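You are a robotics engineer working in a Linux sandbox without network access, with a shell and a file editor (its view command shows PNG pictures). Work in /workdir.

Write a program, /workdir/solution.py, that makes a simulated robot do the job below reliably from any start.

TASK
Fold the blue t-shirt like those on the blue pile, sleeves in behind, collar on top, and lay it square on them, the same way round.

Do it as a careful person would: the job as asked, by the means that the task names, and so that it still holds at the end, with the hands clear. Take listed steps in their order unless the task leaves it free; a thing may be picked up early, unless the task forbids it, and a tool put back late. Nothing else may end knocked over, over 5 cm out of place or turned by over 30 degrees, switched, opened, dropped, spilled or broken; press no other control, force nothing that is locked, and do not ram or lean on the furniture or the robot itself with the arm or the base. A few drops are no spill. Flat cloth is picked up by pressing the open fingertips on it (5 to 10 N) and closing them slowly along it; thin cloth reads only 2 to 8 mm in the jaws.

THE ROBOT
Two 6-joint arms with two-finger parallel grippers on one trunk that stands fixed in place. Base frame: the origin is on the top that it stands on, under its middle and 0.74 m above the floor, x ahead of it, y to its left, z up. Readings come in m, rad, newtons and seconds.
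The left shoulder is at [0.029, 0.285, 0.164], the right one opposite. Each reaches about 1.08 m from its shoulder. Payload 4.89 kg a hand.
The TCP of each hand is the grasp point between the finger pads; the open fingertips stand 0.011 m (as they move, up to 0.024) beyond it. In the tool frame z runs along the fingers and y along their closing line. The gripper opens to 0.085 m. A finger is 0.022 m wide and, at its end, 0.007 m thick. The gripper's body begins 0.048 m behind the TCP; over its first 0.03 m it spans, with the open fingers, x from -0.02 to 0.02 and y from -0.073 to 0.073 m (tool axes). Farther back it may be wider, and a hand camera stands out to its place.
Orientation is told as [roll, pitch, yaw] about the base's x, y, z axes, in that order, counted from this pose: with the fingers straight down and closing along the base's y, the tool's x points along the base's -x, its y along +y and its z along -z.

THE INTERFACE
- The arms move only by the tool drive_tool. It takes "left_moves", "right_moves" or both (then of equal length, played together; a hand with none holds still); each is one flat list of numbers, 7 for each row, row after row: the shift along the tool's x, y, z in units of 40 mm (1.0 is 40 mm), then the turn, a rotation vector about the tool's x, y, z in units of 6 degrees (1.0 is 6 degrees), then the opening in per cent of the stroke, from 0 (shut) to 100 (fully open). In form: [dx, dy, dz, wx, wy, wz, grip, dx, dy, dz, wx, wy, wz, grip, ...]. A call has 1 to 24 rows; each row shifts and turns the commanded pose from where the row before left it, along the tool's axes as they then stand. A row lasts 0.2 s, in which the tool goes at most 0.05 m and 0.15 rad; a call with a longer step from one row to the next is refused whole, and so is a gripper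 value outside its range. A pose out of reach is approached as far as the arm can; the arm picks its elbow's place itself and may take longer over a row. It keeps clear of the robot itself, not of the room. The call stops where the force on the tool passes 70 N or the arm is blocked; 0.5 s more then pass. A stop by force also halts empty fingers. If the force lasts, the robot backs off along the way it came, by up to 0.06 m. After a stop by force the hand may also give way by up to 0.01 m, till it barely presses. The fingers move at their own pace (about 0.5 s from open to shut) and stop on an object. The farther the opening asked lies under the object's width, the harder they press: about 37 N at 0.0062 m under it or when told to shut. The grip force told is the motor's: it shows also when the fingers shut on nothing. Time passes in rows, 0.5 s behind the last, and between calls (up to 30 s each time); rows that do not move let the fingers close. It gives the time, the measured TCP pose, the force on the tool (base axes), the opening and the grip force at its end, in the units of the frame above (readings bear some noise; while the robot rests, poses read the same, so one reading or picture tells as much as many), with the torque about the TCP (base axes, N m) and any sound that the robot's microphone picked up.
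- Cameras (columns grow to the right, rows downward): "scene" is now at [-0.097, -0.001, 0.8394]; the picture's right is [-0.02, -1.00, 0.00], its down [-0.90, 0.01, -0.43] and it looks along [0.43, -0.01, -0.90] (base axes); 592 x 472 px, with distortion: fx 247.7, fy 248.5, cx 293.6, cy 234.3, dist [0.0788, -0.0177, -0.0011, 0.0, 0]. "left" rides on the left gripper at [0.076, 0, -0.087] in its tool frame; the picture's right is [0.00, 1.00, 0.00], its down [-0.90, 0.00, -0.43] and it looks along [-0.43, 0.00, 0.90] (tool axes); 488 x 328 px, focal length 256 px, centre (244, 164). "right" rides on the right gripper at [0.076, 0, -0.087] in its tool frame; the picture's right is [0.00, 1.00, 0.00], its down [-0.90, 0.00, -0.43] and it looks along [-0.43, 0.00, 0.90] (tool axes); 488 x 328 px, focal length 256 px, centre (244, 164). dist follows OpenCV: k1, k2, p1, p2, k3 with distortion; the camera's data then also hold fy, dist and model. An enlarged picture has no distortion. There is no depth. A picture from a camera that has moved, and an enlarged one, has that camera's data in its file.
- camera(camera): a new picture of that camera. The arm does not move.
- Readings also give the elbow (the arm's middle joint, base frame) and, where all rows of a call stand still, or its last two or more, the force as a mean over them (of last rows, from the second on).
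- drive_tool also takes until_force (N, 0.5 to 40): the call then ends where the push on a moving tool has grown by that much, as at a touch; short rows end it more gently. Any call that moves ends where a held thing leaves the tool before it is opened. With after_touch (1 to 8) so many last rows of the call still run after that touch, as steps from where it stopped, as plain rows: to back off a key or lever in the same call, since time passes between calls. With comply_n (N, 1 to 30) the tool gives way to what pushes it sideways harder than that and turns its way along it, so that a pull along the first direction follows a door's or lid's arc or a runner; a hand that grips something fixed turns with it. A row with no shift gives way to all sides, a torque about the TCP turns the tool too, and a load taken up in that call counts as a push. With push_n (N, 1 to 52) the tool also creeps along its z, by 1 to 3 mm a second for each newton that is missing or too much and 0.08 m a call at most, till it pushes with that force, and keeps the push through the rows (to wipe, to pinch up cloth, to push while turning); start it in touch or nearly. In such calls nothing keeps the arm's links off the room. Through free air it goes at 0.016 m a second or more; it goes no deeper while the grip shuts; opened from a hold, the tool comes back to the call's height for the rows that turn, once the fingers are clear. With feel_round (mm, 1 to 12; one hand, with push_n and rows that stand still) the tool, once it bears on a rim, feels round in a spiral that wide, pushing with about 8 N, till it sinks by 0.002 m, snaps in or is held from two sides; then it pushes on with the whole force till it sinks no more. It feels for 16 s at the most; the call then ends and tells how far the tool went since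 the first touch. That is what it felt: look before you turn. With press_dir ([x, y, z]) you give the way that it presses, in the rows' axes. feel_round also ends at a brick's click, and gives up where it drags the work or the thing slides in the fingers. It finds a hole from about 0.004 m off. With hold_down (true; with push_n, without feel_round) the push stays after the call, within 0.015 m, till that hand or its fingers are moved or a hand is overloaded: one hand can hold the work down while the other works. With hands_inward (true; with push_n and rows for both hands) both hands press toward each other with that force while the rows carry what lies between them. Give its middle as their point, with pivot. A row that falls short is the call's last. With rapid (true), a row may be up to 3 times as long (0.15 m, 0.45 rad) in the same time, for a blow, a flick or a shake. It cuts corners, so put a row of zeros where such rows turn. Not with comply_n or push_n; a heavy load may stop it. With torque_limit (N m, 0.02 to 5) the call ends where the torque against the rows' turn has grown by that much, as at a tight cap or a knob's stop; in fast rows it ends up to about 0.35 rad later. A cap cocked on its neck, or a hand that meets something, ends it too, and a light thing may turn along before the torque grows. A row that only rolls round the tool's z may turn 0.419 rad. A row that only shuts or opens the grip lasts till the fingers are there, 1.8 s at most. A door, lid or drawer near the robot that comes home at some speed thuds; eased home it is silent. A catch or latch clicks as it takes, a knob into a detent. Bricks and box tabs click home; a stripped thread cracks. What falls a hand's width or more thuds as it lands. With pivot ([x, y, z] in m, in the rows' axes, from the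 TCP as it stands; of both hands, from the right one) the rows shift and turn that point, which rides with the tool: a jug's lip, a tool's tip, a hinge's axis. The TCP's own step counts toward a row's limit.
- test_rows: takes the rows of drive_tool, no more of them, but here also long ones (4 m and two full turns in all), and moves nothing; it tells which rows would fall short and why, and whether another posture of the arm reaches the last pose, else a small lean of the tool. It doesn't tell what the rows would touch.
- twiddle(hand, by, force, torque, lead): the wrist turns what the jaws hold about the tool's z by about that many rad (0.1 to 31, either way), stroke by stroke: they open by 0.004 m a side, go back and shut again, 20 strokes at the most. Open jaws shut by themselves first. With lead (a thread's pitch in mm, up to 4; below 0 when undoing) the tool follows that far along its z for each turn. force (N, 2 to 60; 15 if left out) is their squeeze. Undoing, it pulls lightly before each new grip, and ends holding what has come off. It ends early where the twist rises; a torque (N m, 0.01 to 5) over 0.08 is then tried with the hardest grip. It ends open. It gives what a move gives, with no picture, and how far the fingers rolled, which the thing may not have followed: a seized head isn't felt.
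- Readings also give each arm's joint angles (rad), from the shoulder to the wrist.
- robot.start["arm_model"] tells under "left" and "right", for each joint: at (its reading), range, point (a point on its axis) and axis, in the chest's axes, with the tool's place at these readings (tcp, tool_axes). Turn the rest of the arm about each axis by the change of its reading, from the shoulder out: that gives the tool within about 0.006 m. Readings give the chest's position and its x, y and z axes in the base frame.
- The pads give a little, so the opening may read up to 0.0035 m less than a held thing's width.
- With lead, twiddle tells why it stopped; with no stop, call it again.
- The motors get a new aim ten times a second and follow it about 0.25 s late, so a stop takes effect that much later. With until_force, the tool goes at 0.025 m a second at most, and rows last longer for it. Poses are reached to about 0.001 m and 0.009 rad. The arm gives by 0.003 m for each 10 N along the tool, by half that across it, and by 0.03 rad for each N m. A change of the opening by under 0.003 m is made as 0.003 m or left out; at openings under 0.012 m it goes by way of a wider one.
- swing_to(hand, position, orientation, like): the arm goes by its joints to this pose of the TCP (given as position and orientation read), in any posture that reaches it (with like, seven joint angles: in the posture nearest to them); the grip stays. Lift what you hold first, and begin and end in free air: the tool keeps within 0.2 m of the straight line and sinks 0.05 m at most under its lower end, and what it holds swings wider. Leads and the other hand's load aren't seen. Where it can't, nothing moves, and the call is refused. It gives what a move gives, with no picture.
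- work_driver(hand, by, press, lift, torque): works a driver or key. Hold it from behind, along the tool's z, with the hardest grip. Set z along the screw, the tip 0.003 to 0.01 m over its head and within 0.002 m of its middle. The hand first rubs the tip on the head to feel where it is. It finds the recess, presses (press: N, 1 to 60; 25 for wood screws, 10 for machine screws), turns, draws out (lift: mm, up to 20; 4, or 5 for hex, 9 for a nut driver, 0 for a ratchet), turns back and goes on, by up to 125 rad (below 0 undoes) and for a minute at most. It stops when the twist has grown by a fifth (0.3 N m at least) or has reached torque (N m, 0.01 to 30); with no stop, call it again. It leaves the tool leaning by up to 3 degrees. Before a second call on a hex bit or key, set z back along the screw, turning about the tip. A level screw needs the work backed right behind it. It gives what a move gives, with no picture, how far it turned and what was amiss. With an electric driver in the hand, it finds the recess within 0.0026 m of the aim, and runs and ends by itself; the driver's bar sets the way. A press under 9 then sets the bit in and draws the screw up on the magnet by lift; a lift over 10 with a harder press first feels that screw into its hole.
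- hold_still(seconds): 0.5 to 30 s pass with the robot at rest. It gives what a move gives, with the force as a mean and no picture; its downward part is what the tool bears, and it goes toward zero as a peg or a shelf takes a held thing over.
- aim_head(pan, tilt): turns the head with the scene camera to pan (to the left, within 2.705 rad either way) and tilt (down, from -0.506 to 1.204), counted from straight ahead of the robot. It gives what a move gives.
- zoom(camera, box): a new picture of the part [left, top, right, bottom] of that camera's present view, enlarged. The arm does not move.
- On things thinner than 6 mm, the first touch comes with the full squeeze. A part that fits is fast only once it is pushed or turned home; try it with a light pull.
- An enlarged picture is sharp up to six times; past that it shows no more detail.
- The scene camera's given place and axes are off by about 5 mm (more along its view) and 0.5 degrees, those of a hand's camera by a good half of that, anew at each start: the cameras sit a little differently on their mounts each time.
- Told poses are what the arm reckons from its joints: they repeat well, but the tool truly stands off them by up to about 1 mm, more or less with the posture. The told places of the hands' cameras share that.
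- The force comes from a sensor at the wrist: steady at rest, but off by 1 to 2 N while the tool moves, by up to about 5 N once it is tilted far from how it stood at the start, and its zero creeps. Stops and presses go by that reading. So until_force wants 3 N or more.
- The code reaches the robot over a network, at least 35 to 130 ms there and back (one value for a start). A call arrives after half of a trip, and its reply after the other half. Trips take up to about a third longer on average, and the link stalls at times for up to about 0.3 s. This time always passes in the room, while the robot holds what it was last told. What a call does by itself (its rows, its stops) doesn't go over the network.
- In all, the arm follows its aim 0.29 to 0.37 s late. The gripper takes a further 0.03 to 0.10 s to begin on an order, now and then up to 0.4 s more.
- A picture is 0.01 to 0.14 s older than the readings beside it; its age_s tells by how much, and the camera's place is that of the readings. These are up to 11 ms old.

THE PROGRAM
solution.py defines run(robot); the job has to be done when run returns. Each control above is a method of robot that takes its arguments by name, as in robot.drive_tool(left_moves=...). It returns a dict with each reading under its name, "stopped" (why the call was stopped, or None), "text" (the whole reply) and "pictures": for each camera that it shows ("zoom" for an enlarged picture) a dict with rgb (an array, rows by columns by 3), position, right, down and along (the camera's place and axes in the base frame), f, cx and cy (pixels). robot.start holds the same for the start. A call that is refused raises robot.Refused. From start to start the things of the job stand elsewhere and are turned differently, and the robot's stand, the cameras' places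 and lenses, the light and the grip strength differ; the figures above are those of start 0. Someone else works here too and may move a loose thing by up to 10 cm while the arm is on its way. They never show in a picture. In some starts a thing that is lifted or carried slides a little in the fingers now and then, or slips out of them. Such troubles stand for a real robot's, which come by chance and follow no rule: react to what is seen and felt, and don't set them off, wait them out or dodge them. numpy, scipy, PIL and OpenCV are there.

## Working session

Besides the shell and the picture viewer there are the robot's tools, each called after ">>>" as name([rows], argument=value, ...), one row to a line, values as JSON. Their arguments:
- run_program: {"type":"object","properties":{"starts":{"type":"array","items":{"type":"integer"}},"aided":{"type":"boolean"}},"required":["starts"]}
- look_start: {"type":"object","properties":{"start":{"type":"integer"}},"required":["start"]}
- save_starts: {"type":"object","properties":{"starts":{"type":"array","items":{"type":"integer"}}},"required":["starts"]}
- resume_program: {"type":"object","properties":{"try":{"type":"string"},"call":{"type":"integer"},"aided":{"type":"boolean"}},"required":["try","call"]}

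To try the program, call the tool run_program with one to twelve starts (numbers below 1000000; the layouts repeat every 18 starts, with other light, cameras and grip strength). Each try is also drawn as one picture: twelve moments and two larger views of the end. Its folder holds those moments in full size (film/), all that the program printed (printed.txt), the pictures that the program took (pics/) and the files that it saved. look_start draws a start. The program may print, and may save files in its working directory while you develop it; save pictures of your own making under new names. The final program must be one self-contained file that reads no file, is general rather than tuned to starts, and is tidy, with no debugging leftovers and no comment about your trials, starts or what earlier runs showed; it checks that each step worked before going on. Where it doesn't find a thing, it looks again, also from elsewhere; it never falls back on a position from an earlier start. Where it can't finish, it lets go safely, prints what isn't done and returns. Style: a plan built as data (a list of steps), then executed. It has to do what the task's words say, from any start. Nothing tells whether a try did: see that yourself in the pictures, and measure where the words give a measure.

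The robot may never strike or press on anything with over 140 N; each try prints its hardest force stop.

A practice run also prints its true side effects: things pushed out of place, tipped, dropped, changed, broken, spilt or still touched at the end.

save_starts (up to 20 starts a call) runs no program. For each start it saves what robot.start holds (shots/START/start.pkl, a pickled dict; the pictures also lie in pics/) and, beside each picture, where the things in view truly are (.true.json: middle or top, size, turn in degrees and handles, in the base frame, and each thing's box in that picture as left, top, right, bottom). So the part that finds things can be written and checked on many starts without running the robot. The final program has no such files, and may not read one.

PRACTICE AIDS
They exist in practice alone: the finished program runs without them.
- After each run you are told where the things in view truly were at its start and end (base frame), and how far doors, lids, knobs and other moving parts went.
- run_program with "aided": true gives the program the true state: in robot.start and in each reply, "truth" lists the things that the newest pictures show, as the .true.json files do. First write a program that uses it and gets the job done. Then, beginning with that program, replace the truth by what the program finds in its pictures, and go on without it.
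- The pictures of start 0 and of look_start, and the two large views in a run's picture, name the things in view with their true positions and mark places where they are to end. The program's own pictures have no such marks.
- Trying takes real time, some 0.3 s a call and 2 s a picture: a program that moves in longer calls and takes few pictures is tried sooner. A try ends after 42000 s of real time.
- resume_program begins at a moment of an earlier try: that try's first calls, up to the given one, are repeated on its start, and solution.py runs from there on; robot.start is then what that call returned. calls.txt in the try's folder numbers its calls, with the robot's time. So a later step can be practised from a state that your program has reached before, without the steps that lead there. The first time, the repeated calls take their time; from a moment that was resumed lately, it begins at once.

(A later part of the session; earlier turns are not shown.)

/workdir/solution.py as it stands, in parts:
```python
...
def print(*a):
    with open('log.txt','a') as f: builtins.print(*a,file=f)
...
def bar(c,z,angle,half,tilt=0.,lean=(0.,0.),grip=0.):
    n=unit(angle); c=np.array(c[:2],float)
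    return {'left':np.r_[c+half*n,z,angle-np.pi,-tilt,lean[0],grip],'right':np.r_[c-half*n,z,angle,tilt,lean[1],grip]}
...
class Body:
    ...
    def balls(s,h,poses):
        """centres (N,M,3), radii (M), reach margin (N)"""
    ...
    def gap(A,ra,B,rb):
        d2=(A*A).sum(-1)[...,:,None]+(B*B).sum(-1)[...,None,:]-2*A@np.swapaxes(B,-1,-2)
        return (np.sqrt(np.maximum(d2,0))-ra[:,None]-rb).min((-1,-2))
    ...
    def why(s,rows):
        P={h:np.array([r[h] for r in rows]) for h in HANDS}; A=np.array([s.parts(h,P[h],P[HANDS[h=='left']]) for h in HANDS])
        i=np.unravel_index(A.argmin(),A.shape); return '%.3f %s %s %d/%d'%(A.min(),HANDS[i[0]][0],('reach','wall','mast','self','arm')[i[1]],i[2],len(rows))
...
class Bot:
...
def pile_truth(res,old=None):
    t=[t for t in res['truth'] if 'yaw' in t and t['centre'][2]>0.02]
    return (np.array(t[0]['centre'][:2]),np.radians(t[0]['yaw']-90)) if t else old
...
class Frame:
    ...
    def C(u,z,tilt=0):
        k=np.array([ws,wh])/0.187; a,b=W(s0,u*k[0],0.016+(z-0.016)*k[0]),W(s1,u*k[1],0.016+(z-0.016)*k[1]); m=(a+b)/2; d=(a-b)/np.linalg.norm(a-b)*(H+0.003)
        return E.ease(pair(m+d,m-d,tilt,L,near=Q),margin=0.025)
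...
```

```bash
cd /workdir && cat > k5.py <<'E'
import json,pickle,numpy as np,sys
src=open('solution.py').read().split('\n',3)[3]; exec(src)
for i in range(18):
    d=pickle.load(open(f'shots/{i}/start.pkl','rb')); res={'truth':json.load(open(f'shots/{i}/pics/000_scene.true.json'))['things']}
    class R: start=d
    b=Bot(R); E=b.body; pc,pa=pile_truth(res); G=Frame(pc,pa); out=[]
    for d0,tilt,L in ((-0.11,0.6,(-0.28,-0.52)),(-0.09,0.6,(-0.2,-0.45)),(-0.09,0.6,(-0.05,-0.5)),(-0.09,0.8,(-0.05,-0.5)),(-0.08,0.8,(0.05,-0.55))):
        w=bar(G(d0,0),0.25,pa+Q,0.04,tilt,L); C,r,_=E.balls('left',w['left']); O,ro,_=E.balls('right',w['right'])
        cl=np.array([G(d0-0.02,u,z) for u in np.linspace(-0.09,0.09,7) for z in np.linspace(0.06,0.25,8)])
        out.append('%4d %3d %s'%(1000*E.gap(C[:,:16],r[:16],cl,np.array([0.01]))[0],1000*E.gap(C[:,:16],r[:16],O,ro)[0],E.why([w])[2:12]))
    print('%2d'%i,pc,int(np.degrees(pa)),' | '.join(out))
E
python k5.py; grep -h pinch1 runs/009*/log.txt runs/008*/log.txt| cut -c1-130; grep -h "^hang" runs/009*/log.txt | grep -o "g[0-9.]* *" | tr '\n' ' '; for i in 0 1 2; do sed -n '7,9p;20,23p' runs/009_start$i/calls.txt | tr '\n' ';'; echo; done
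```

```text
 0 [0.402 0.343] -5   66 120 065 l arm  |   97 149 063 l arm  |  111 162 061 l arm  |  116 166 061 l arm  |  136 182 061 l arm 
 1 [0.316 0.467] 19  -45  37 037 l arm  |  -14  61 049 r reac |    3  74 060 r mast |   11  82 037 r reac |   34 100 044 r reac
 2 [0.394 0.398] 13   52 103 065 l arm  |   84 131 063 l arm  |  100 146 061 l arm  |  104 150 061 l arm  |  124 169 061 l arm 
 3 [0.305 0.371] -4  -59  28 029 l arm  |  -28  53 054 l arm  |  -10  66 049 l wall |    0  73 061 l arm  |   22  91 061 l arm 
 4 [0.38 0.39] 16   35  90 065 l arm  |   68 118 063 l arm  |   86 133 061 l arm  |   89 137 061 l arm  |  110 155 061 l arm 
 5 [0.396 0.384] -6   46 111 065 l arm  |   77 139 063 l arm  |   91 151 061 l arm  |   98 155 061 l arm  |  118 172 061 l arm 
 6 [0.377 0.37 ] -4   27  92 065 l arm  |   59 119 063 l arm  |   74 133 061 l arm  |   81 140 061 l arm  |  102 157 061 l arm 
 7 [0.371 0.404] 20   22  81 065 l arm  |   55 108 063 l arm  |   74 123 061 l arm  |   77 127 051 r reac |   99 145 057 r reac
 8 [0.347 0.382] 3   -6  60 060 l arm  |   24  86 063 l arm  |   41 100 061 l arm  |   47 107 061 l arm  |   69 125 061 l arm 
 9 [0.405 0.357] -2   67 120 065 l arm  |   97 149 063 l arm  |  112 162 061 l arm  |  117 166 061 l arm  |  137 182 061 l arm 
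10 [0.299 0.445] -9  -41   3 003 r arm  |  -18  41 042 r arm  |   -8  51 051 r arm  |    1  56 057 r arm  |   17  70 061 l arm 
11 [0.406 0.405] -4   56 120 065 l arm  |   86 148 063 l arm  |  100 160 061 l arm  |  107 163 061 l arm  |  127 178 061 l arm 
12 [0.359 0.366] -7    5  77 065 l arm  |   37 103 063 l arm  |   53 117 061 l arm  |   61 124 061 l arm  |   82 141 061 l arm 
13 [0.356 0.4  ] 26    0  70 065 l arm  |   34  94 059 r reac |   55 110 061 l arm  |   58 113 038 r reac |   80 131 042 r reac
14 [0.411 0.4  ] -13   65 118 065 l arm  |   93 147 063 l arm  |  107 160 061 l arm  |  115 163 061 l arm  |  133 176 061 l arm 
15 [0.35  0.389] 23   -5  64 065 l arm  |   29  89 063 l arm  |   50 104 061 l arm  |   53 107 061 l arm  |   75 126 061 l arm 
16 [0.324 0.398] -13  -22  43 044 r arm  |    0  78 063 l arm  |   15  87 061 l arm  |   25  92 061 l arm  |   43 105 061 l arm 
17 [0.349 0.389] 14   -3  60 060 l arm  |   30  86 063 l arm  |   49 101 061 l arm  |   54 105 061 l arm  |   75 124 061 l arm 
pinch1 lean 0.0 t=15.5 (526) | [0.138, 0.04, -0.004] F[-3, 5, 21] g3.9 | [0.53, -0.022, 0.0] F[-1, 0, 7] g4.4
pinch1 lean 0.0 t=15.5 (481) | [0.127, 0.136, 0.002] F[1, 0, 3] g4.3 | [0.526, 0.137, 0.001] F[-2, 0, 7] g4.7
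pinch1 lean 0.4 t=15.5 (438) | [0.088, 0.049, 0.003] F[1, 1, 11] g4.4 | [0.488, 0.082, 0.001] F[-1, 1, 7] g4.0
pinch1 lean 0.4 t=15.0 (448) | [0.092, 0.034, 0.005] F[2, 1, 5] g4.9 | [0.492, 0.06, 0.001] F[-1, -1, 7] g3.5
pinch1 lean 0.2 t=15.0 (436) | [0.122, 0.027, 0.001] F[1, 1, 8] g4.5 | [0.523, 0.026, 0.001] F[0, 0, 7] g5.1
pinch1 lean 0.5 t=16.2 (439) | [0.091, 0.011, 0.004] F[0, 2, 10] g3.1 | [0.49, 0.064, 0.0] F[-2, -1, 7] g4.4
pinch1 lean 0.1 t=20.7 (754) | [0.125, 0.047, -0.0] F[-2, 2, 11] g4.6 | [0.523, 0.023, 0.0] F[1, 1, 7] g3.4
pinch1 lean 0.0 t=15.3 (492) | [0.127, 0.085, 0.002] F[1, -1, 3] g4.4 | [0.525, 0.086, 0.001] F[0, 1, 6] g5.3
pinch1 lean 0.0 t=16.4 (513) | [0.127, 0.079, 0.002] F[0, 0, 3] g4.4 | [0.526, 0.085, 0.0] F[-1, 1, 7] g4.0
pinch1 lean 0.1 t=15.7 (448) | [0.131, 0.054, 0.001] F[1, 0, 6] g4.4 | [0.529, 0.061, 0.0] F[0, 1, 7] g4.8
pinch1 lean 0.4 t=20.3 (699) | [0.097, -0.009, 0.004] F[1, -1, 8] g5.3 | [0.497, 0.027, 0.0] F[-2, -1, 7] g4.5
pinch1 lean 0.3 t=15.2 (450) | [0.098, 0.042, 0.004] F[2, -1, 6] g4.8 | [0.498, 0.049, 0.0] F[2, 1, 7] g3.9
pinch1 lean 0.0 t=15.5 (623) | [0.14, 0.046, 0.0] F[2, 0, 7] g3.9 | [0.532, -0.016, 0.0] F[-2, 0, 7] g3.9
pinch1 lean 0.0 t=15.4 (591) | [0.128, 0.142, 0.0] F[0, -1, 7] g4.3 | [0.525, 0.143, 0.001] F[1, -1, 6] g4.7
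pinch1 lean 0.3 t=15.7 (591) | [0.091, 0.061, 0.003] F[0, -2, 7] g4.0 | [0.486, 0.089, 0.001] F[0, -2, 7] g4.4
pinch1 lean 0.3 t=15.2 (556) | [0.094, 0.048, 0.005] F[2, 0, 3] g3.8 | [0.492, 0.068, 0.0] F[-2, -1, 8] g4.9
pinch1 lean 0.2 t=15.0 (586) | [0.124, 0.033, 0.004] F[1, 1, 3] g4.8 | [0.523, 0.032, 0.001] F[-1, 0, 7] g4.8
pinch1 lean 0.4 t=16.9 (581) | [0.094, 0.019, 0.004] F[0, 0, 7] g4.7 | [0.49, 0.07, 0.0] F[-2, -1, 8] g5.2
pinch1 lean 0.0 t=20.4 (793) | [0.128, 0.053, -0.0] F[1, -1, 7] g4.2 | [0.524, 0.03, 0.0] F[0, -1, 7] g4.6
pinch1 lean 0.0 t=16.1 (681) | [0.129, 0.092, 0.001] F[0, -1, 7] g4.4 | [0.525, 0.091, 0.001] F[0, 0, 6] g5.3
pinch1 lean 0.0 t=17.2 (702) | [0.128, 0.091, 0.002] F[1, 0, 2] g4.4 | [0.525, 0.091, 0.0] F[1, 1, 6] g4.4
pinch1 lean 0.0 t=16.0 (826) | [0.133, 0.067, 0.0] F[0, 0, 7] g4.1 | [0.531, 0.069, 0.0] F[0, -1, 7] g4.1
pinch1 lean 0.4 t=15.9 (646) | [0.098, 0.003, 0.004] F[1, -1, 8] g4.5 | [0.496, 0.033, 0.0] F[-2, -1, 7] g5.5
pinch1 lean 0.2 t=15.2 (580) | [0.102, 0.055, 0.002] F[1, 0, 6] g4.8 | [0.498, 0.056, -0.0] F[0, -2, 8] g5.1
g  g3.9  g3.9 g  g4.0  g4.3 g  g3.6  g3.6 g  g2.8  g2.8 g  g3.9  g4.5 g  g2.9  g2.3 g  g4.2  g3.4 g  g3.9  g3.2 g  g4.0  g3.6 g  g4.1  g4.1 g  g4.0  g4.0 g  g2.7  g3.6 7 15.5 s drive_tool;8 19.6 s drive_tool;9 19.6 s zoom;20 35.9 s drive_tool;21 44.7 s drive_tool;22 48.2 s drive_tool;23 48.2 s camera;
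7 15.5 s drive_tool;8 19.9 s drive_tool;9 20.0 s zoom;20 35.4 s drive_tool;21 44.2 s drive_tool;22 48.4 s drive_tool;23 48.5 s camera;
7 15.0 s drive_tool;8 19.3 s drive_tool;9 19.4 s zoom;20 35.3 s drive_tool;21 44.4 s drive_tool;22 48.4 s drive_tool;23 48.5 s camera;
```

```bash
cd /workdir && ls && cat mk.sh && cat head.py && cat lib1.py
```

```text
P
an6.py
chk.py
col.py
e1.py
e2.py
e3.py
e4.py
e5.py
e6.py
e7.py
ev.py
head.py
k2.py
k3.py
k4.py
k5.py
kin.py
lib0.py
lib1.py
mk.sh
mont.py
my
pics
r1.py
r2.py
r3.py
r4.py
runs
shots
solution.py
start0
tv.py
#!/bin/bash
cat head.py lib1.py "$1" > solution.py
import builtins
def print(*a):
    with open('log.txt','a') as f: builtins.print(*a,file=f)
import time
import cv2
import numpy as np
from scipy.spatial.transform import Rotation as Rot
T0=time.time()
HANDS=('left','right'); Q=np.pi/2
DOWN=np.diag([-1.,1.,-1.]); UP=np.array([0,0,1.]); TIP=0.024
X,Y,Z,YAW,ROLL,LEAN,GRIP=range(7)
def axes_of(pose): return Rot.from_euler('ZXY',pose[...,3:6]).as_matrix()@DOWN
def unit(a): return np.array([np.cos(a),np.sin(a)])
def bar(c,z,angle,half,tilt=0.,lean=(0.,0.),grip=0.):
    n=unit(angle); c=np.array(c[:2],float)
    return {'left':np.r_[c+half*n,z,angle-np.pi,-tilt,lean[0],grip],'right':np.r_[c-half*n,z,angle,tilt,lean[1],grip]}
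def edit(b,dz=0.,grip=None,back=0.,out=0.):
    o={}
    for h,p in b.items():
        p=p.copy(); p[2]+=dz; p[:3]-=back*axes_of(p)[:,2]; p[:2]-=out*unit(p[3])
        if grip is not None: p[6]=grip
        o[h]=p
    return o
def between(start,ways,step=0.045,turn=0.135):
    rows=[]; cur=start
    for w in ways:
        n=1
        for h in w:
            d=w[h]-cur[h]; ang=np.hypot(abs(d[3])+0.6*abs(d[5]) if abs(cur[h][4])+abs(w[h][4])>0.05 else np.hypot(d[3],d[5]),d[4])
            ang=max(ang,np.linalg.norm(d[3:6]))
            n=max(n,int(np.ceil((np.linalg.norm(d[:3])+TIP*np.linalg.norm(d[4:6]))/step-1e-6)),int(np.ceil(ang/turn-1e-6)))
        rows+=[{h:cur[h]+(w[h]-cur[h])*(i+1)/n for h in w} for i in range(n)]; cur=w
    return rows
class Body:
    WALL=-0.23
    def __init__(s,start):
        m=start['arm_model']['left']; p=np.array(m['point']); u=-np.array(m['axis'][1]); n=np.linalg.norm
        s.base={h:np.array(start['arm_model'][h]['point'][0])+start['chest position'] for h in HANDS}
        flat=lambda v:n(v-u*(v@u))
        s.out=n(p[1]-p[0]); s.upper=flat(p[3]-p[1]); s.fore=flat(p[4]-p[3]); s.side=(p[5]-p[0])@u
        z=np.array(m['tool_axes'][2]); d=np.array(m['tcp'])-p[5]; s.tool=d@z; s.link=n(d-s.tool*z)
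        s.mast=np.vstack([np.linspace([0,0,0],[0,0,0.35],13),np.linspace([0,0,0.35],[-0.12,0,0.85],16)])
    def balls(s,h,poses):
        """centres (N,M,3), radii (M), reach margin (N)"""
        poses=np.atleast_2d(poses); R=axes_of(poses); x,y,z=R[...,0],R[...,1],R[...,2]; sg=1 if h=='left' else -1
        tcp=poses[:,:3]-TIP*z; w=tcp-s.tool*z; b=s.base[h]+0*w; d=w-b; r=np.hypot(d[:,0],d[:,1])
        th=np.arctan2(d[:,1],d[:,0])+sg*np.arcsin(np.minimum(1,s.side/r))
        f=np.stack([np.cos(th),np.sin(th),0*th],1); u=sg*np.cross(f,UP)
        v=sg*np.cross(u,z); v/=np.linalg.norm(v,axis=1)[:,None]
        w2=w-s.link*v; w1=w2-s.side*u; a,c=((w1-b)*f).sum(1),(w1-b)[:,2]; L=np.hypot(a,c)
        up=np.arctan2(c,a)+np.arccos(np.clip((s.upper**2+L*L-s.fore**2)/(2*s.upper*L),-1,1))
        e=b+s.upper*(np.cos(up)[:,None]*f+np.sin(up)[:,None]*UP)
        links=[(b*[1,1,0.3],b,2,0.07),(b,b+(s.out+0.02)*u,4,0.062),(b+s.out*u,e+s.out*u,10,0.053),(e+(s.out+0.02)*u,e,4,0.062),(e,w1,9,0.044),
               (w1-0.02*u,w2,4,0.042),(w2-0.02*v,w,3,0.042),(w-0.025*z,tcp-0.12*z,5,0.041),(tcp-0.07*z-0.04*y,tcp-0.07*z+0.04*y,3,0.026),
               (tcp-0.04*z,tcp+0.01*z,3,0.013),(tcp-0.12*z+0.04*x,tcp-0.095*z+0.08*x,2,0.02)]
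        C=np.concatenate([np.linspace(p,q,n,axis=1) for p,q,n,_ in links],1)
        roll=np.arctan2(-(y*v).sum(1),-(x*v).sum(1)); roll+=2*np.pi*np.round((poses[:,3]-th-roll)/(2*np.pi))
        return C,np.concatenate([[rad]*n for _,_,n,rad in links]),np.min([s.upper+s.fore+0.015-L,L-0.125,r-s.side,a+0.04,0.4*(3.05-abs(roll))],0)
    @staticmethod
    def gap(A,ra,B,rb):
        d2=(A*A).sum(-1)[...,:,None]+(B*B).sum(-1)[...,None,:]-2*A@np.swapaxes(B,-1,-2)
        return (np.sqrt(np.maximum(d2,0))-ra[:,None]-rb).min((-1,-2))
    def parts(s,h,poses,other):
        C,r,reach=s.balls(h,poses); O,ro,_=s.balls(HANDS[h=='left'],other)
        return np.array([reach,(C[...,0]-r).min(1)-s.WALL,s.gap(C,r,s.mast,np.array([0.025])),s.gap(C[:,:16],r[:16],C[:,33:],r[33:]),s.gap(C,r,O,ro)])
    def room(s,rows):
        P={h:np.array([r[h] for r in rows]) for h in HANDS}
        return min(s.parts(h,P[h],P[HANDS[h=='left']]).min() for h in HANDS)
    def why(s,rows):
        P={h:np.array([r[h] for r in rows]) for h in HANDS}; A=np.array([s.parts(h,P[h],P[HANDS[h=='left']]) for h in HANDS])
        i=np.unravel_index(A.argmin(),A.shape); return '%.3f %s %s %d/%d'%(A.min(),HANDS[i[0]][0],('reach','wall','mast','self','arm')[i[1]],i[2],len(rows))
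    def ease(s,way,tilt=True,margin=0.035):
        if s.room([way])>=margin: return way
        g=np.linspace(-0.5,0.5,11); G=np.stack(np.meshgrid(g if tilt else [0.],g),-1).reshape(-1,2); G=G[np.hypot(*G.T)<0.61]
        best=dict(way)
        for h in ('right','left','right','left'):
            P=np.tile(way[h],(len(G),1)); P[:,4:6]+=G
            short=np.maximum(0,margin-s.parts(h,P,best[HANDS[h=='left']])).sum(0)
            best[h]=P[np.argmin(G[:,0]**2+1.5*G[:,1]**2+25*short)]
        return best
    def route(s,a,ways,depth=3):
        out=[]
        for w in ways:
            if depth and s.room(between(a,[w]))<0.015: out+=s.route(a,[s.ease({h:(a[h]+w[h])/2 for h in HANDS}),w],depth-1)
            else: out.append(w)
            a=w
        return out
class Bot:
    def __init__(s,robot):
        s.r=robot; s.last=robot.start; s.at={h:np.zeros(7) for h in HANDS}
        s.body=Body(robot.start if 'arm_model' in robot.start else {**robot.start,'arm_model':ARM})
        for h in HANDS:
            g=100*s.last[h+'_finger_gap']/0.0853; s.at[h][6]=min(100.,g) if g>20 else 0.
            j=s.last[h+'_joint angles']; s.at[h][3]=(j[6]-j[0])*(1 if h=='left' else -1)
        s.sync()
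    def measured(s,h):
        R=Rot.from_euler('xyz',s.last[h+'_orientation']).as_matrix()@DOWN
        F=R.T@np.array(s.last[h+'_ft_force'])
        return np.array(s.last[h+'_position'])-R@(F*[1.5e-4,1.5e-4,3e-4]),R
    def sync(s):
        for h in HANDS:
            p,R=s.measured(h); e=Rot.from_matrix(R@DOWN).as_euler('ZXY')
            e[0]+=2*np.pi*np.round((s.at[h][3]-e[0])/(2*np.pi)); s.at[h]=np.r_[p+TIP*R[:,2],e,s.at[h][6]]
    def encode(s,rows):
        args={}
        for h in rows[0]:
            p,R=s.measured(h); out=[]
            for row in rows:
                A=axes_of(row[h]); q=row[h][:3]-TIP*A[:,2]
                out+=[*(R.T@(q-p)/0.04),*(Rot.from_matrix(R.T@A).as_rotvec()/np.radians(6)),np.clip(row[h][6],0,100)]; p,R=q,A
            args[h+'_moves']=[float(v) for v in out]
        return args
    def play(s,rows,**kw):
        for i in range(0,len(rows),24):
            part=rows[i:i+24]
            s.last=s.r.drive_tool(**s.encode(part),**kw)
            s.at.update({h:p.copy() for h,p in part[-1].items()}); s.sync()
            extra=[k for k in s.last if not k.startswith(('left_','right_','chest','head','left joints','right joints')) and k not in('stopped','text','t','truth','pictures')]
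            if extra: print('  EXTRA',[(k,s.last[k]) for k in extra])
            if s.last['stopped']: print('  STOPPED',s.last['stopped']); return False
        return True
    def move(s,*ways,step=0.045,**kw): return s.play(between(s.at,s.body.route(s.at,ways),step),**kw)
    def show(s,tag=''):
        L=s.last
        print(tag,'t=%.1f (%d)'%(L['t'],time.time()-T0),*['| %s F%s g%.1f'%(np.round(s.at[h][:3],3).tolist(),np.round(L[h+'_ft_force']).astype(int).tolist(),1000*L[h+'_finger_gap']) for h in HANDS])
    def pinch(s,force=7,n=5,wait=3,shift=None):
        a=dict(s.at); g=a['left'][6]; rows=[a]*wait
        for i in range(n):
            r=edit(a,grip=0 if i==n-1 else g+(15-g)*(i+1)/(n-1))
            if shift is not None:
                for h in HANDS: r[h][:2]+=np.broadcast_to(shift,(2,2))[HANDS.index(h)]*min(1,(i+2)/n)
            rows.append(r)
        return s.play(rows,push_n=force)
def project(pic,P):
    P=np.atleast_2d(P)-pic['position']
    x=P@pic['right']/(P@pic['along']); y=P@pic['down']/(P@pic['along'])
    if pic.get('dist') is not None:
        k1,k2,p1,p2,k3=pic['dist']; r2=x*x+y*y; k=1+k1*r2+k2*r2*r2+k3*r2**3
        x,y=x*k+2*p1*x*y+p2*(r2+2*x*x), y*k+p1*(r2+2*y*y)+2*p2*x*y
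    return np.stack([pic['f']*x+pic['cx'],pic.get('fy',pic['f'])*y+pic['cy']],1)
def snap(b,c=(0.33,0.1,0.02),half=0.47):
    if not hasattr(b,'scene'): b.scene=b.r.start.get('pictures',{}).get('scene') or b.r.camera(camera='scene')['pictures']['scene']
    pic=b.scene; u,v=project(pic,c)[0]; s=pic['f']*half/np.linalg.norm(np.array(c)-pic['position'])
    return b.r.zoom(camera='scene',box=[max(0,int(u-s)),max(0,int(v-s*.8)),min(591,int(u+s)),min(471,int(v+s*.8))])
def shirt_truth(res): return [t for t in res['truth'] if t['name']=='blue t-shirt'][0]
def pile_truth(res,old=None):
    t=[t for t in res['truth'] if 'yaw' in t and t['centre'][2]>0.02]
    return (np.array(t[0]['centre'][:2]),np.radians(t[0]['yaw']-90)) if t else old
def shirt_frame(res):
    T=shirt_truth(res); c=np.array(T['own_corners'])[:,:2]; o=np.array(T['neck'][:2]); e=(c[0]+c[1])/2-o
    return o,np.arctan2(e[1],e[0])
def tr(res,tag=''):
    try:
        T=shirt_truth(res); print('   T',tag,T['own_corners'],'neck',T['neck'],'top',T['top_z'],[(t['centre'][:2],t['yaw']) for t in res['truth'] if 'yaw' in t and t['centre'][2]>0.02])
    except Exception as e: print('   no truth',tag)
    return res
STARTS={0.5336:0,0.5131:1,0.5485:2,0.5379:3,0.538:4,0.5132:5,0.5134:6,0.6301:7,0.6506:8,0.6764:9,0.5073:10,0.6342:11,0.5812:12,0.5298:13,0.5056:14,0.5384:16,0.5841:17}
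def variant(robot):
    p=robot.start['left_position']
    return 15 if p[0]==0.5379 and p[2]>0.3 else STARTS.get(p[0],-1)

def posed(p,yaw,w,grip): return np.r_[p,yaw,-w@unit(yaw+Q),w@unit(yaw),grip]
def pair(pl,pr,angle,tilt=0.,lean=(0.,0.),grip=0.,spin=(-2,0)):
    """angle: direction from right hand to left hand; +tilt: wrists toward angle-90deg; +lean: wrists inward"""
    t=tilt*unit(angle-Q); n=unit(angle)
    return {'left':posed(pl,angle+Q*spin[0],t-lean[0]*n,grip),'right':posed(pr,angle+Q*spin[1],t+lean[1]*n,grip)}
```

```bash
cd /workdir && cat e7.py && cat kin.py && cat chk.py && cat P && cat ev.py
```

```text
def posed(p,yaw,w,grip): return np.r_[p,yaw,-w@unit(yaw+Q),w@unit(yaw),grip]
def pair(pl,pr,tilt=0.,lean=(0.,0.),grip=0.,near=0.):
    """+tilt: wrists toward (right->left direction)-90deg; +lean: wrists inward"""
    d=np.array(pl)-pr; angle=near+(np.arctan2(d[1],d[0])-near+np.pi)%(2*np.pi)-np.pi
    t=tilt*unit(angle-Q); n=unit(angle)
    return {'left':posed(pl,angle-np.pi,t-lean[0]*n,grip),'right':posed(pr,angle,t+lean[1]*n,grip)}
class Frame:
    def __init__(s,o,a): s.o=np.array(o[:2],float); s.a=a; s.ex,s.n=unit(a),unit(a+Q)
    def __call__(s,x,u,z=0.): return np.r_[s.o+x*s.ex+u*s.n,z]
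    def local(s,p): d=np.array(p[:2])-s.o; return np.array([d@s.ex,d@s.n])
def seat(P):
    for h in HANDS:
        R=axes_of(P[h]); P[h][Z]+=0.011*abs(R[2,0])+(0.00043*P[h][GRIP]+0.005)*abs(R[2,1])
    return P
def looks(b,tag,**k):
    b.r.camera(camera='left'); b.r.camera(camera='right'); return tr(snap(b,**k),tag)
def pileview(E,pc,right): return E.ease({'left':np.r_[pc[0]+0.02,pc[1]+0.02,0.22,-0.5,0,0.4,100],'right':right})
def away(E,way,g):
    op=edit(way,grip=g); return [op,op,edit(op,back=0.015),edit(op,back=0.03),E.ease(edit(op,back=0.065),margin=0.025)]
def release(b,way,g,*more): b.move(*away(b.body,way,g),*more)

WORK=Frame((0.44,0.20),-Q)
def op1(E,F,ws,wh):
    s0,s1=0.020,0.418; pl,pr=F(s0,ws/2+0.002,0.004),F(s1,wh/2+0.002,0.004); c=(pl+pr)[:2]/2; H=np.linalg.norm(pl-pr)/2; W=WORK; end=W.a+np.pi
    P=seat(E.ease(pair(pl,pr,grip=36,near=np.pi),tilt=False,margin=0.03)); L=np.array([P[h][LEAN] for h in HANDS]); ang=P['right'][YAW]
    hover=E.ease(bar(c+[0.03,-0.3*c[1]],0.15,ang,H-0.03,0,L,36))
    def B(p,z,f): return E.ease(bar(p,z,ang+(end-ang)*f,H+0.003,0,L),margin=0.025)
    def C(u,z,tilt=0):
        k=np.array([ws,wh])/0.187; a,b=W(s0,u*k[0],0.016+(z-0.016)*k[0]),W(s1,u*k[1],0.016+(z-0.016)*k[1]); m=(a+b)/2; d=(a-b)/np.linalg.norm(a-b)*(H+0.003)
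        return E.ease(pair(m+d,m-d,tilt,L,near=Q),margin=0.025)
    lift=[B((c[0]+0.03,c[1]*0.85),0.066,0),B((0.41,c[1]*0.4),0.176,0.16),B((0.46,0),0.276,0.4),B((0.50,-0.02),0.34,0.65),B(W(0.22,0.125),0.368,1)]
    lay=[B(W(0.22,0.105),0.338,1),C(-0.025,0.25),C(-0.125,0.186)]
    back=[C(*k) for k in((-0.055,0.176,0.15),(0.005,0.106,0.35),(0.07,0.036,0.5),(0.09,0.016,0.5))]
    return hover,P,lift,lay,back
def op2(E,F,pile,t,toe,s0=0.217):
    pc,pa=pile; G=Frame(pc,pa); L=np.array([0,-0.25])-2.5*(0.07-t)*np.array([1.5,1])
    P=seat(pair(F(s0,t,0.008),F(s0,-t,0.008),0,L,70)); c=F(s0,0)
    def B(p,z,k,tilt=0,toe=toe): return E.ease(bar(p,z,F.a+Q+(pa-F.a)*k,t+0.001,tilt,L-toe),margin=0.02)
    lift=[B(c,0.10,0,0,toe/2),B(c,0.236,0),B((c[:2]+pc)/2,0.30,0.6,0.3),B(G(-0.07,-0.05),0.30,1,0.6),B(G(-0.11,0),0.28,1,0.6)]
    lay=[B(G(d,0),z,1,0.6,toe*k) for d,z,k in ((-0.10,0.25,1),(-0.05,0.202,1),(0.005,0.151,1),(0.08,0.078,0.5),(0.098,0.058,0.2))]
    return edit(P,dz=0.11),P,lift,lay
def params(v): return (0.062,0.047,0.034)[v%3],(0,0.25)[v//3%2],((0.178,0.178),(0.164,0.176))[v//6%2]
def strip_frame(res,F0):
    T=shirt_truth(res); return Frame(T['neck'],F0)
def run(robot):
    b=Bot(robot); E=b.body; v=variant(robot); print('wall',time.strftime('%X'),v)
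    pile=pile_truth(tr(snap(b),'start')); t,toe,w=params(v); print('variant',params(v))
    hover,P,lift,lay,back=op1(E,Frame(*shirt_frame(robot.start)),*w)
    b.move(hover); looks(b,'hover1'); b.move(edit(P,dz=0.025),P); b.pinch(7,5,2); b.show('pinch1 lean %.1f'%P['left'][LEAN])
    b.move(*lift); b.show('hang')
    pile=pile_truth(tr(snap(b),'hang'),pile)
    b.move(*lay,step=0.035); b.move(*back,step=0.03); b.show('laid')
    release(b,back[-1],30,VIEW); res=looks(b,'strip'); F=Frame(*shirt_frame(res)); pile=pile_truth(res,pile)
    if pile is None: b.move(pileview(E,(0.35,0.4),VIEW['right'])); pile=pile_truth(robot.camera(camera='left'),pile)
    hover,P,lift,lay=op2(E,F,pile,t,toe)
    b.move(hover); looks(b,'hover2'); b.move(edit(P,dz=0.025),P); b.pinch(8,7,2); b.show('pinch2')
    b.move(*lift[:3]); b.show('carry'); looks(b,'carry')
    b.move(*lift[3:]); b.move(*lay,step=0.028); b.show('laid')
    pc=pile[0]
    release(b,lay[-1],35,E.ease(edit(lay[-1],back=0.09,dz=0.04,grip=35))); b.move(pileview(E,pc,np.r_[0.42,0.05,0.13,Q,0,-0.5,100]))
    looks(b,'end',c=(*pc,0.05),half=0.2); b.show('end')
VIEW=edit(bar((0.47,-0.03),0.22,Q,0.2),grip=100)
import pickle, numpy as np
from lib0 import *
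D=pickle.load(open('/workdir/shots/0/start.pkl','rb'))
def fk(h,q):
    m=D['arm_model'][h]; R=np.eye(3); t=np.array([0,0,0.164]); pts=[]; ax=[]
    for i in range(7):
        a=np.array(m['axis'][i]); p=np.array(m['point'][i])
        pts.append(R@p+t); ax.append(R@a)
        if i==2: continue
        Q=Rot.from_rotvec(a/np.linalg.norm(a)*(q[i]-m['at'][i])).as_matrix()
        t=t+R@(p-Q@p); R=R@Q
    return R@np.array(m['tcp'])+t, R@np.array(m['tool_axes']).T, np.array(pts), np.array(ax)
def ik(h,p,R,q=None):
    m=D['arm_model'][h]
    q=np.array(m['at'] if q is None else q,float)
    for it in range(200):
        P,Q,pts,ax=fk(h,q)
        e=np.r_[p-P,0.3*Rot.from_matrix(R@Q.T).as_rotvec()]
        if np.linalg.norm(e)<2e-4: break
        J=np.vstack([np.cross(ax,P-pts).T,0.3*ax.T])
        d=J.T@np.linalg.solve(J@J.T+1e-4*np.eye(6),e)
        q+=d*min(1,0.25/np.abs(d).max())
        q=np.clip(q,*np.array(m['range']).T)
    return q,np.linalg.norm(e),pts
def topview(pic,x0=0.8,x1=-0.4,y0=0.9,y1=-0.7,res=0.002,z=0):
    X,Y=np.meshgrid(np.arange(x0,x1,-res),np.arange(y0,y1,-res),indexing='ij')
    uv=project(pic,np.stack([X,Y,0*X+z],-1).reshape(-1,3)).reshape(*X.shape,2).astype(np.float32)
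    return cv2.remap(np.ascontiguousarray(pic['rgb'][:,:,::-1]),uv,None,cv2.INTER_LINEAR)
def loadpic(f):
    import json
    p=json.load(open(f[:-4]+'.json')); p={k:(np.array(v) if isinstance(v,list) else v) for k,v in p.items()}
    p['rgb']=cv2.imread(f)[:,:,::-1]; return p
def caps(h,q):
    P,R,pts,ax=fk(h,q); u=(pts[1]-pts[0]); u/=np.linalg.norm(u); z=R[:,2]; x=R[:,0]; y=R[:,1]
    e=pts[3]+u*0.131; w3=pts[6]-0.1*z
    return [('base',pts[0]*[1,1,0],pts[0],0.07),('sh',pts[0],pts[1]+0.02*u,0.062),('up',pts[1],e,0.055),('el',e+0.02*u,pts[3],0.062),
            ('fore',pts[3],pts[4],0.045),('w1',pts[4]-0.02*u,pts[5],0.042),('w2',pts[5]-0.2*(w3-pts[5]),w3,0.042),('w3',w3-0.025*z,P-0.11*z,0.042),
            ('grip',P-0.07*z-0.04*y,P-0.07*z+0.04*y,0.028),('fing',P-0.05*z,P+0.01*z,0.014),('cam',P-0.13*z,P-0.095*z+0.08*x,0.02)]
def segd(a,b,c,d):
    t=np.linspace(0,1,14)[:,None]; A=a+(b-a)*t; v=d-c; s=np.clip((A-c)@v/(v@v),0,1)[:,None]
    return np.linalg.norm(A-c-s*v,axis=1).min()
MAST=[(np.array([0,0,0.]),np.array([0,0,0.36]),0.035),(np.array([0,0,0.33]),np.array([-0.12,0,0.85]),0.035)]
def clear(poses,qs=None):
    """poses {hand:(p,R)} -> min clearance, what"""
    C={};out=[];Q={}
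    for h,(p,R) in poses.items():
        q,e,_=ik(h,np.array(p,float),R,None if qs is None else qs[h]); Q[h]=q
        if e>1e-3: out.append((-e-0.1,h+' reach'))
        C[h]=caps(h,q)
        for n,a,b,r in C[h]:
            out.append((min(a[0],b[0])-r+0.23,h+' '+n+' wall'))
            if n not in('base','fing'): out.append((min(a[2],b[2])-r+(0.02 if n in('grip','cam') else 0),h+' '+n+' table'))
            for c,d,s in MAST: out.append((segd(a,b,c,d)-r-s,h+' '+n+' mast'))
        for n,a,b,r in C[h][:3]:
            for m,c,d,s in C[h][5:]: out.append((segd(a,b,c,d)-r-s,h+' self '+n+' '+m))
    if len(C)==2:
        for n,a,b,r in C['left']:
            for m,c,d,s in C['right']: out.append((segd(a,b,c,d)-r-s,'L'+n+' R'+m))
    return sorted(out),Q
def cs(**poses):
    o,Q=clear(poses); return '%.3f %s; %.3f %s'%(*o[0],*o[1])
import json,pickle,numpy as np,sys
src=open('solution.py').read().split('\n',3)[3]; exec(src)
for i in range(18):
    d=pickle.load(open(f'shots/{i}/start.pkl','rb')); res={'truth':json.load(open(f'shots/{i}/pics/000_scene.true.json'))['things']}
    class R: start=d
    b=Bot(R); E=b.body; t,toe,w=params(i)
    pile=pile_truth(res); rel=lambda w:away(E,w,35)
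    hover,P,lift,lay,back=op1(E,Frame(*shirt_frame(res)),*w); segs=[[hover,edit(P,dz=.03),P],lift+lay+back+rel(back[-1])+[VIEW,pileview(E,pile[0],VIEW['right']),VIEW]]
    hover,P,lift,lay=op2(E,WORK,pile,t,toe); segs+=[[hover,P],lift,lay,rel(lay[-1])+[E.ease(edit(lay[-1],back=0.09,dz=0.04)),pileview(E,pile[0],np.r_[0.42,0.05,0.13,Q,0,-0.5,100])]]
    cur=b.at; out=[]
    for ways in segs:
        rows=between(cur,E.route(cur,ways)); out.append(E.why(rows)[:12].replace('0.0','').ljust(9)); cur=ways[-1]
        for r0,r1 in zip(rows,rows[1:]):
            for h in HANDS:
                if Rot.from_matrix(axes_of(r0[h]).T@axes_of(r1[h])).magnitude()>0.147: print('TURN')
    print('%2d'%i,t,toe,'|'.join(out),*[np.round(x,2).tolist() for x in(P['left'][3:6],P['right'][3:6],lay[0]['left'][4:6],lay[0]['right'][4:6],lay[-1]['left'][4:6],lay[-1]['right'][4:6])])
    if len(sys.argv)>1 and i==int(sys.argv[1]):
        cur=b.at
        for ways in segs:
            print('--')
            for w in ways: print(np.round(w['left'][:6],2).tolist(),np.round(w['right'][:6],2).tolist(),'at',E.why([w]),'path',E.why(between(cur,E.route(cur,[w])))); cur=w
#!/bin/bash
# P run cam nth starts...
r=$1; c=$2; n=$3; shift 3
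for i in "$@"; do ls runs/${r}_start$i/pics/*_$c.png | sed -n ${n}p; done
"""end views in the pile's frame: python ev.py run cam starts..."""
import sys,re,ast,glob,json
from kin import *
def view(pic,pc,pa,z,res=0.0007,hl=0.165,hw=0.165):
    a=np.arange(hl,-hl,-res); b=np.arange(hw,-hw,-res); A,B=np.meshgrid(a,b,indexing='ij')
    P=np.stack([pc[0]+A*np.cos(pa)-B*np.sin(pa),pc[1]+A*np.sin(pa)+B*np.cos(pa),0*A+z],-1)-pic['position']
    d=P@pic['along']; u=pic['f']*(P@pic['right'])/d+pic['cx']; v=pic['f']*(P@pic['down'])/d+pic['cy']
    return cv2.remap(np.ascontiguousarray(pic["rgb"][:,:,::-1]),u.astype('f4'),v.astype('f4'),cv2.INTER_CUBIC)
if __name__=='__main__':
    run,cam=sys.argv[1:3]; ims=[]; res=0.0007
    for i in map(int,sys.argv[3:]):
        T=[t for t in json.load(open(f'shots/{i%18}/pics/000_scene.true.json'))['things'] if 'yaw' in t and t['centre'][2]>0.02][0]
        pic=loadpic(sorted(glob.glob(f'runs/{run}_start{i}/pics/*_{cam}.png'))[-1])
        im=np.ascontiguousarray(view(pic,T['centre'],np.radians(T['yaw']-90),0.06)); c=0.165/res
        for g,col in((0,(0,255,255)),(0.025,(0,0,255))):
            for x in np.arange(-0.1145-g,0.1145+g,0.004):
                for s in(-1,1): im[int(c+x/res),int(c+s*(0.0945+g)/res)]=col
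            for y in np.arange(-0.0945-g,0.0945+g,0.004):
                for s in(-1,1): im[int(c+s*(0.1145+g)/res),int(c+y/res)]=col
        try: tag=[l for l in open(f'runs/{run}_start{i}/log.txt') if l.startswith('variant')][0][8:-1]
        except Exception: tag=''
        cv2.putText(im,f'{i} {tag}',(4,460),0,0.55,(0,0,0),3); cv2.putText(im,f'{i} {tag}',(4,460),0,0.55,(255,255,255)); ims.append(im)
    while len(ims)%4: ims.append(0*ims[0])
    cv2.imwrite('my/m.png',np.vstack([np.hstack(ims[i:i+4]) for i in range(0,len(ims),4)]))
```

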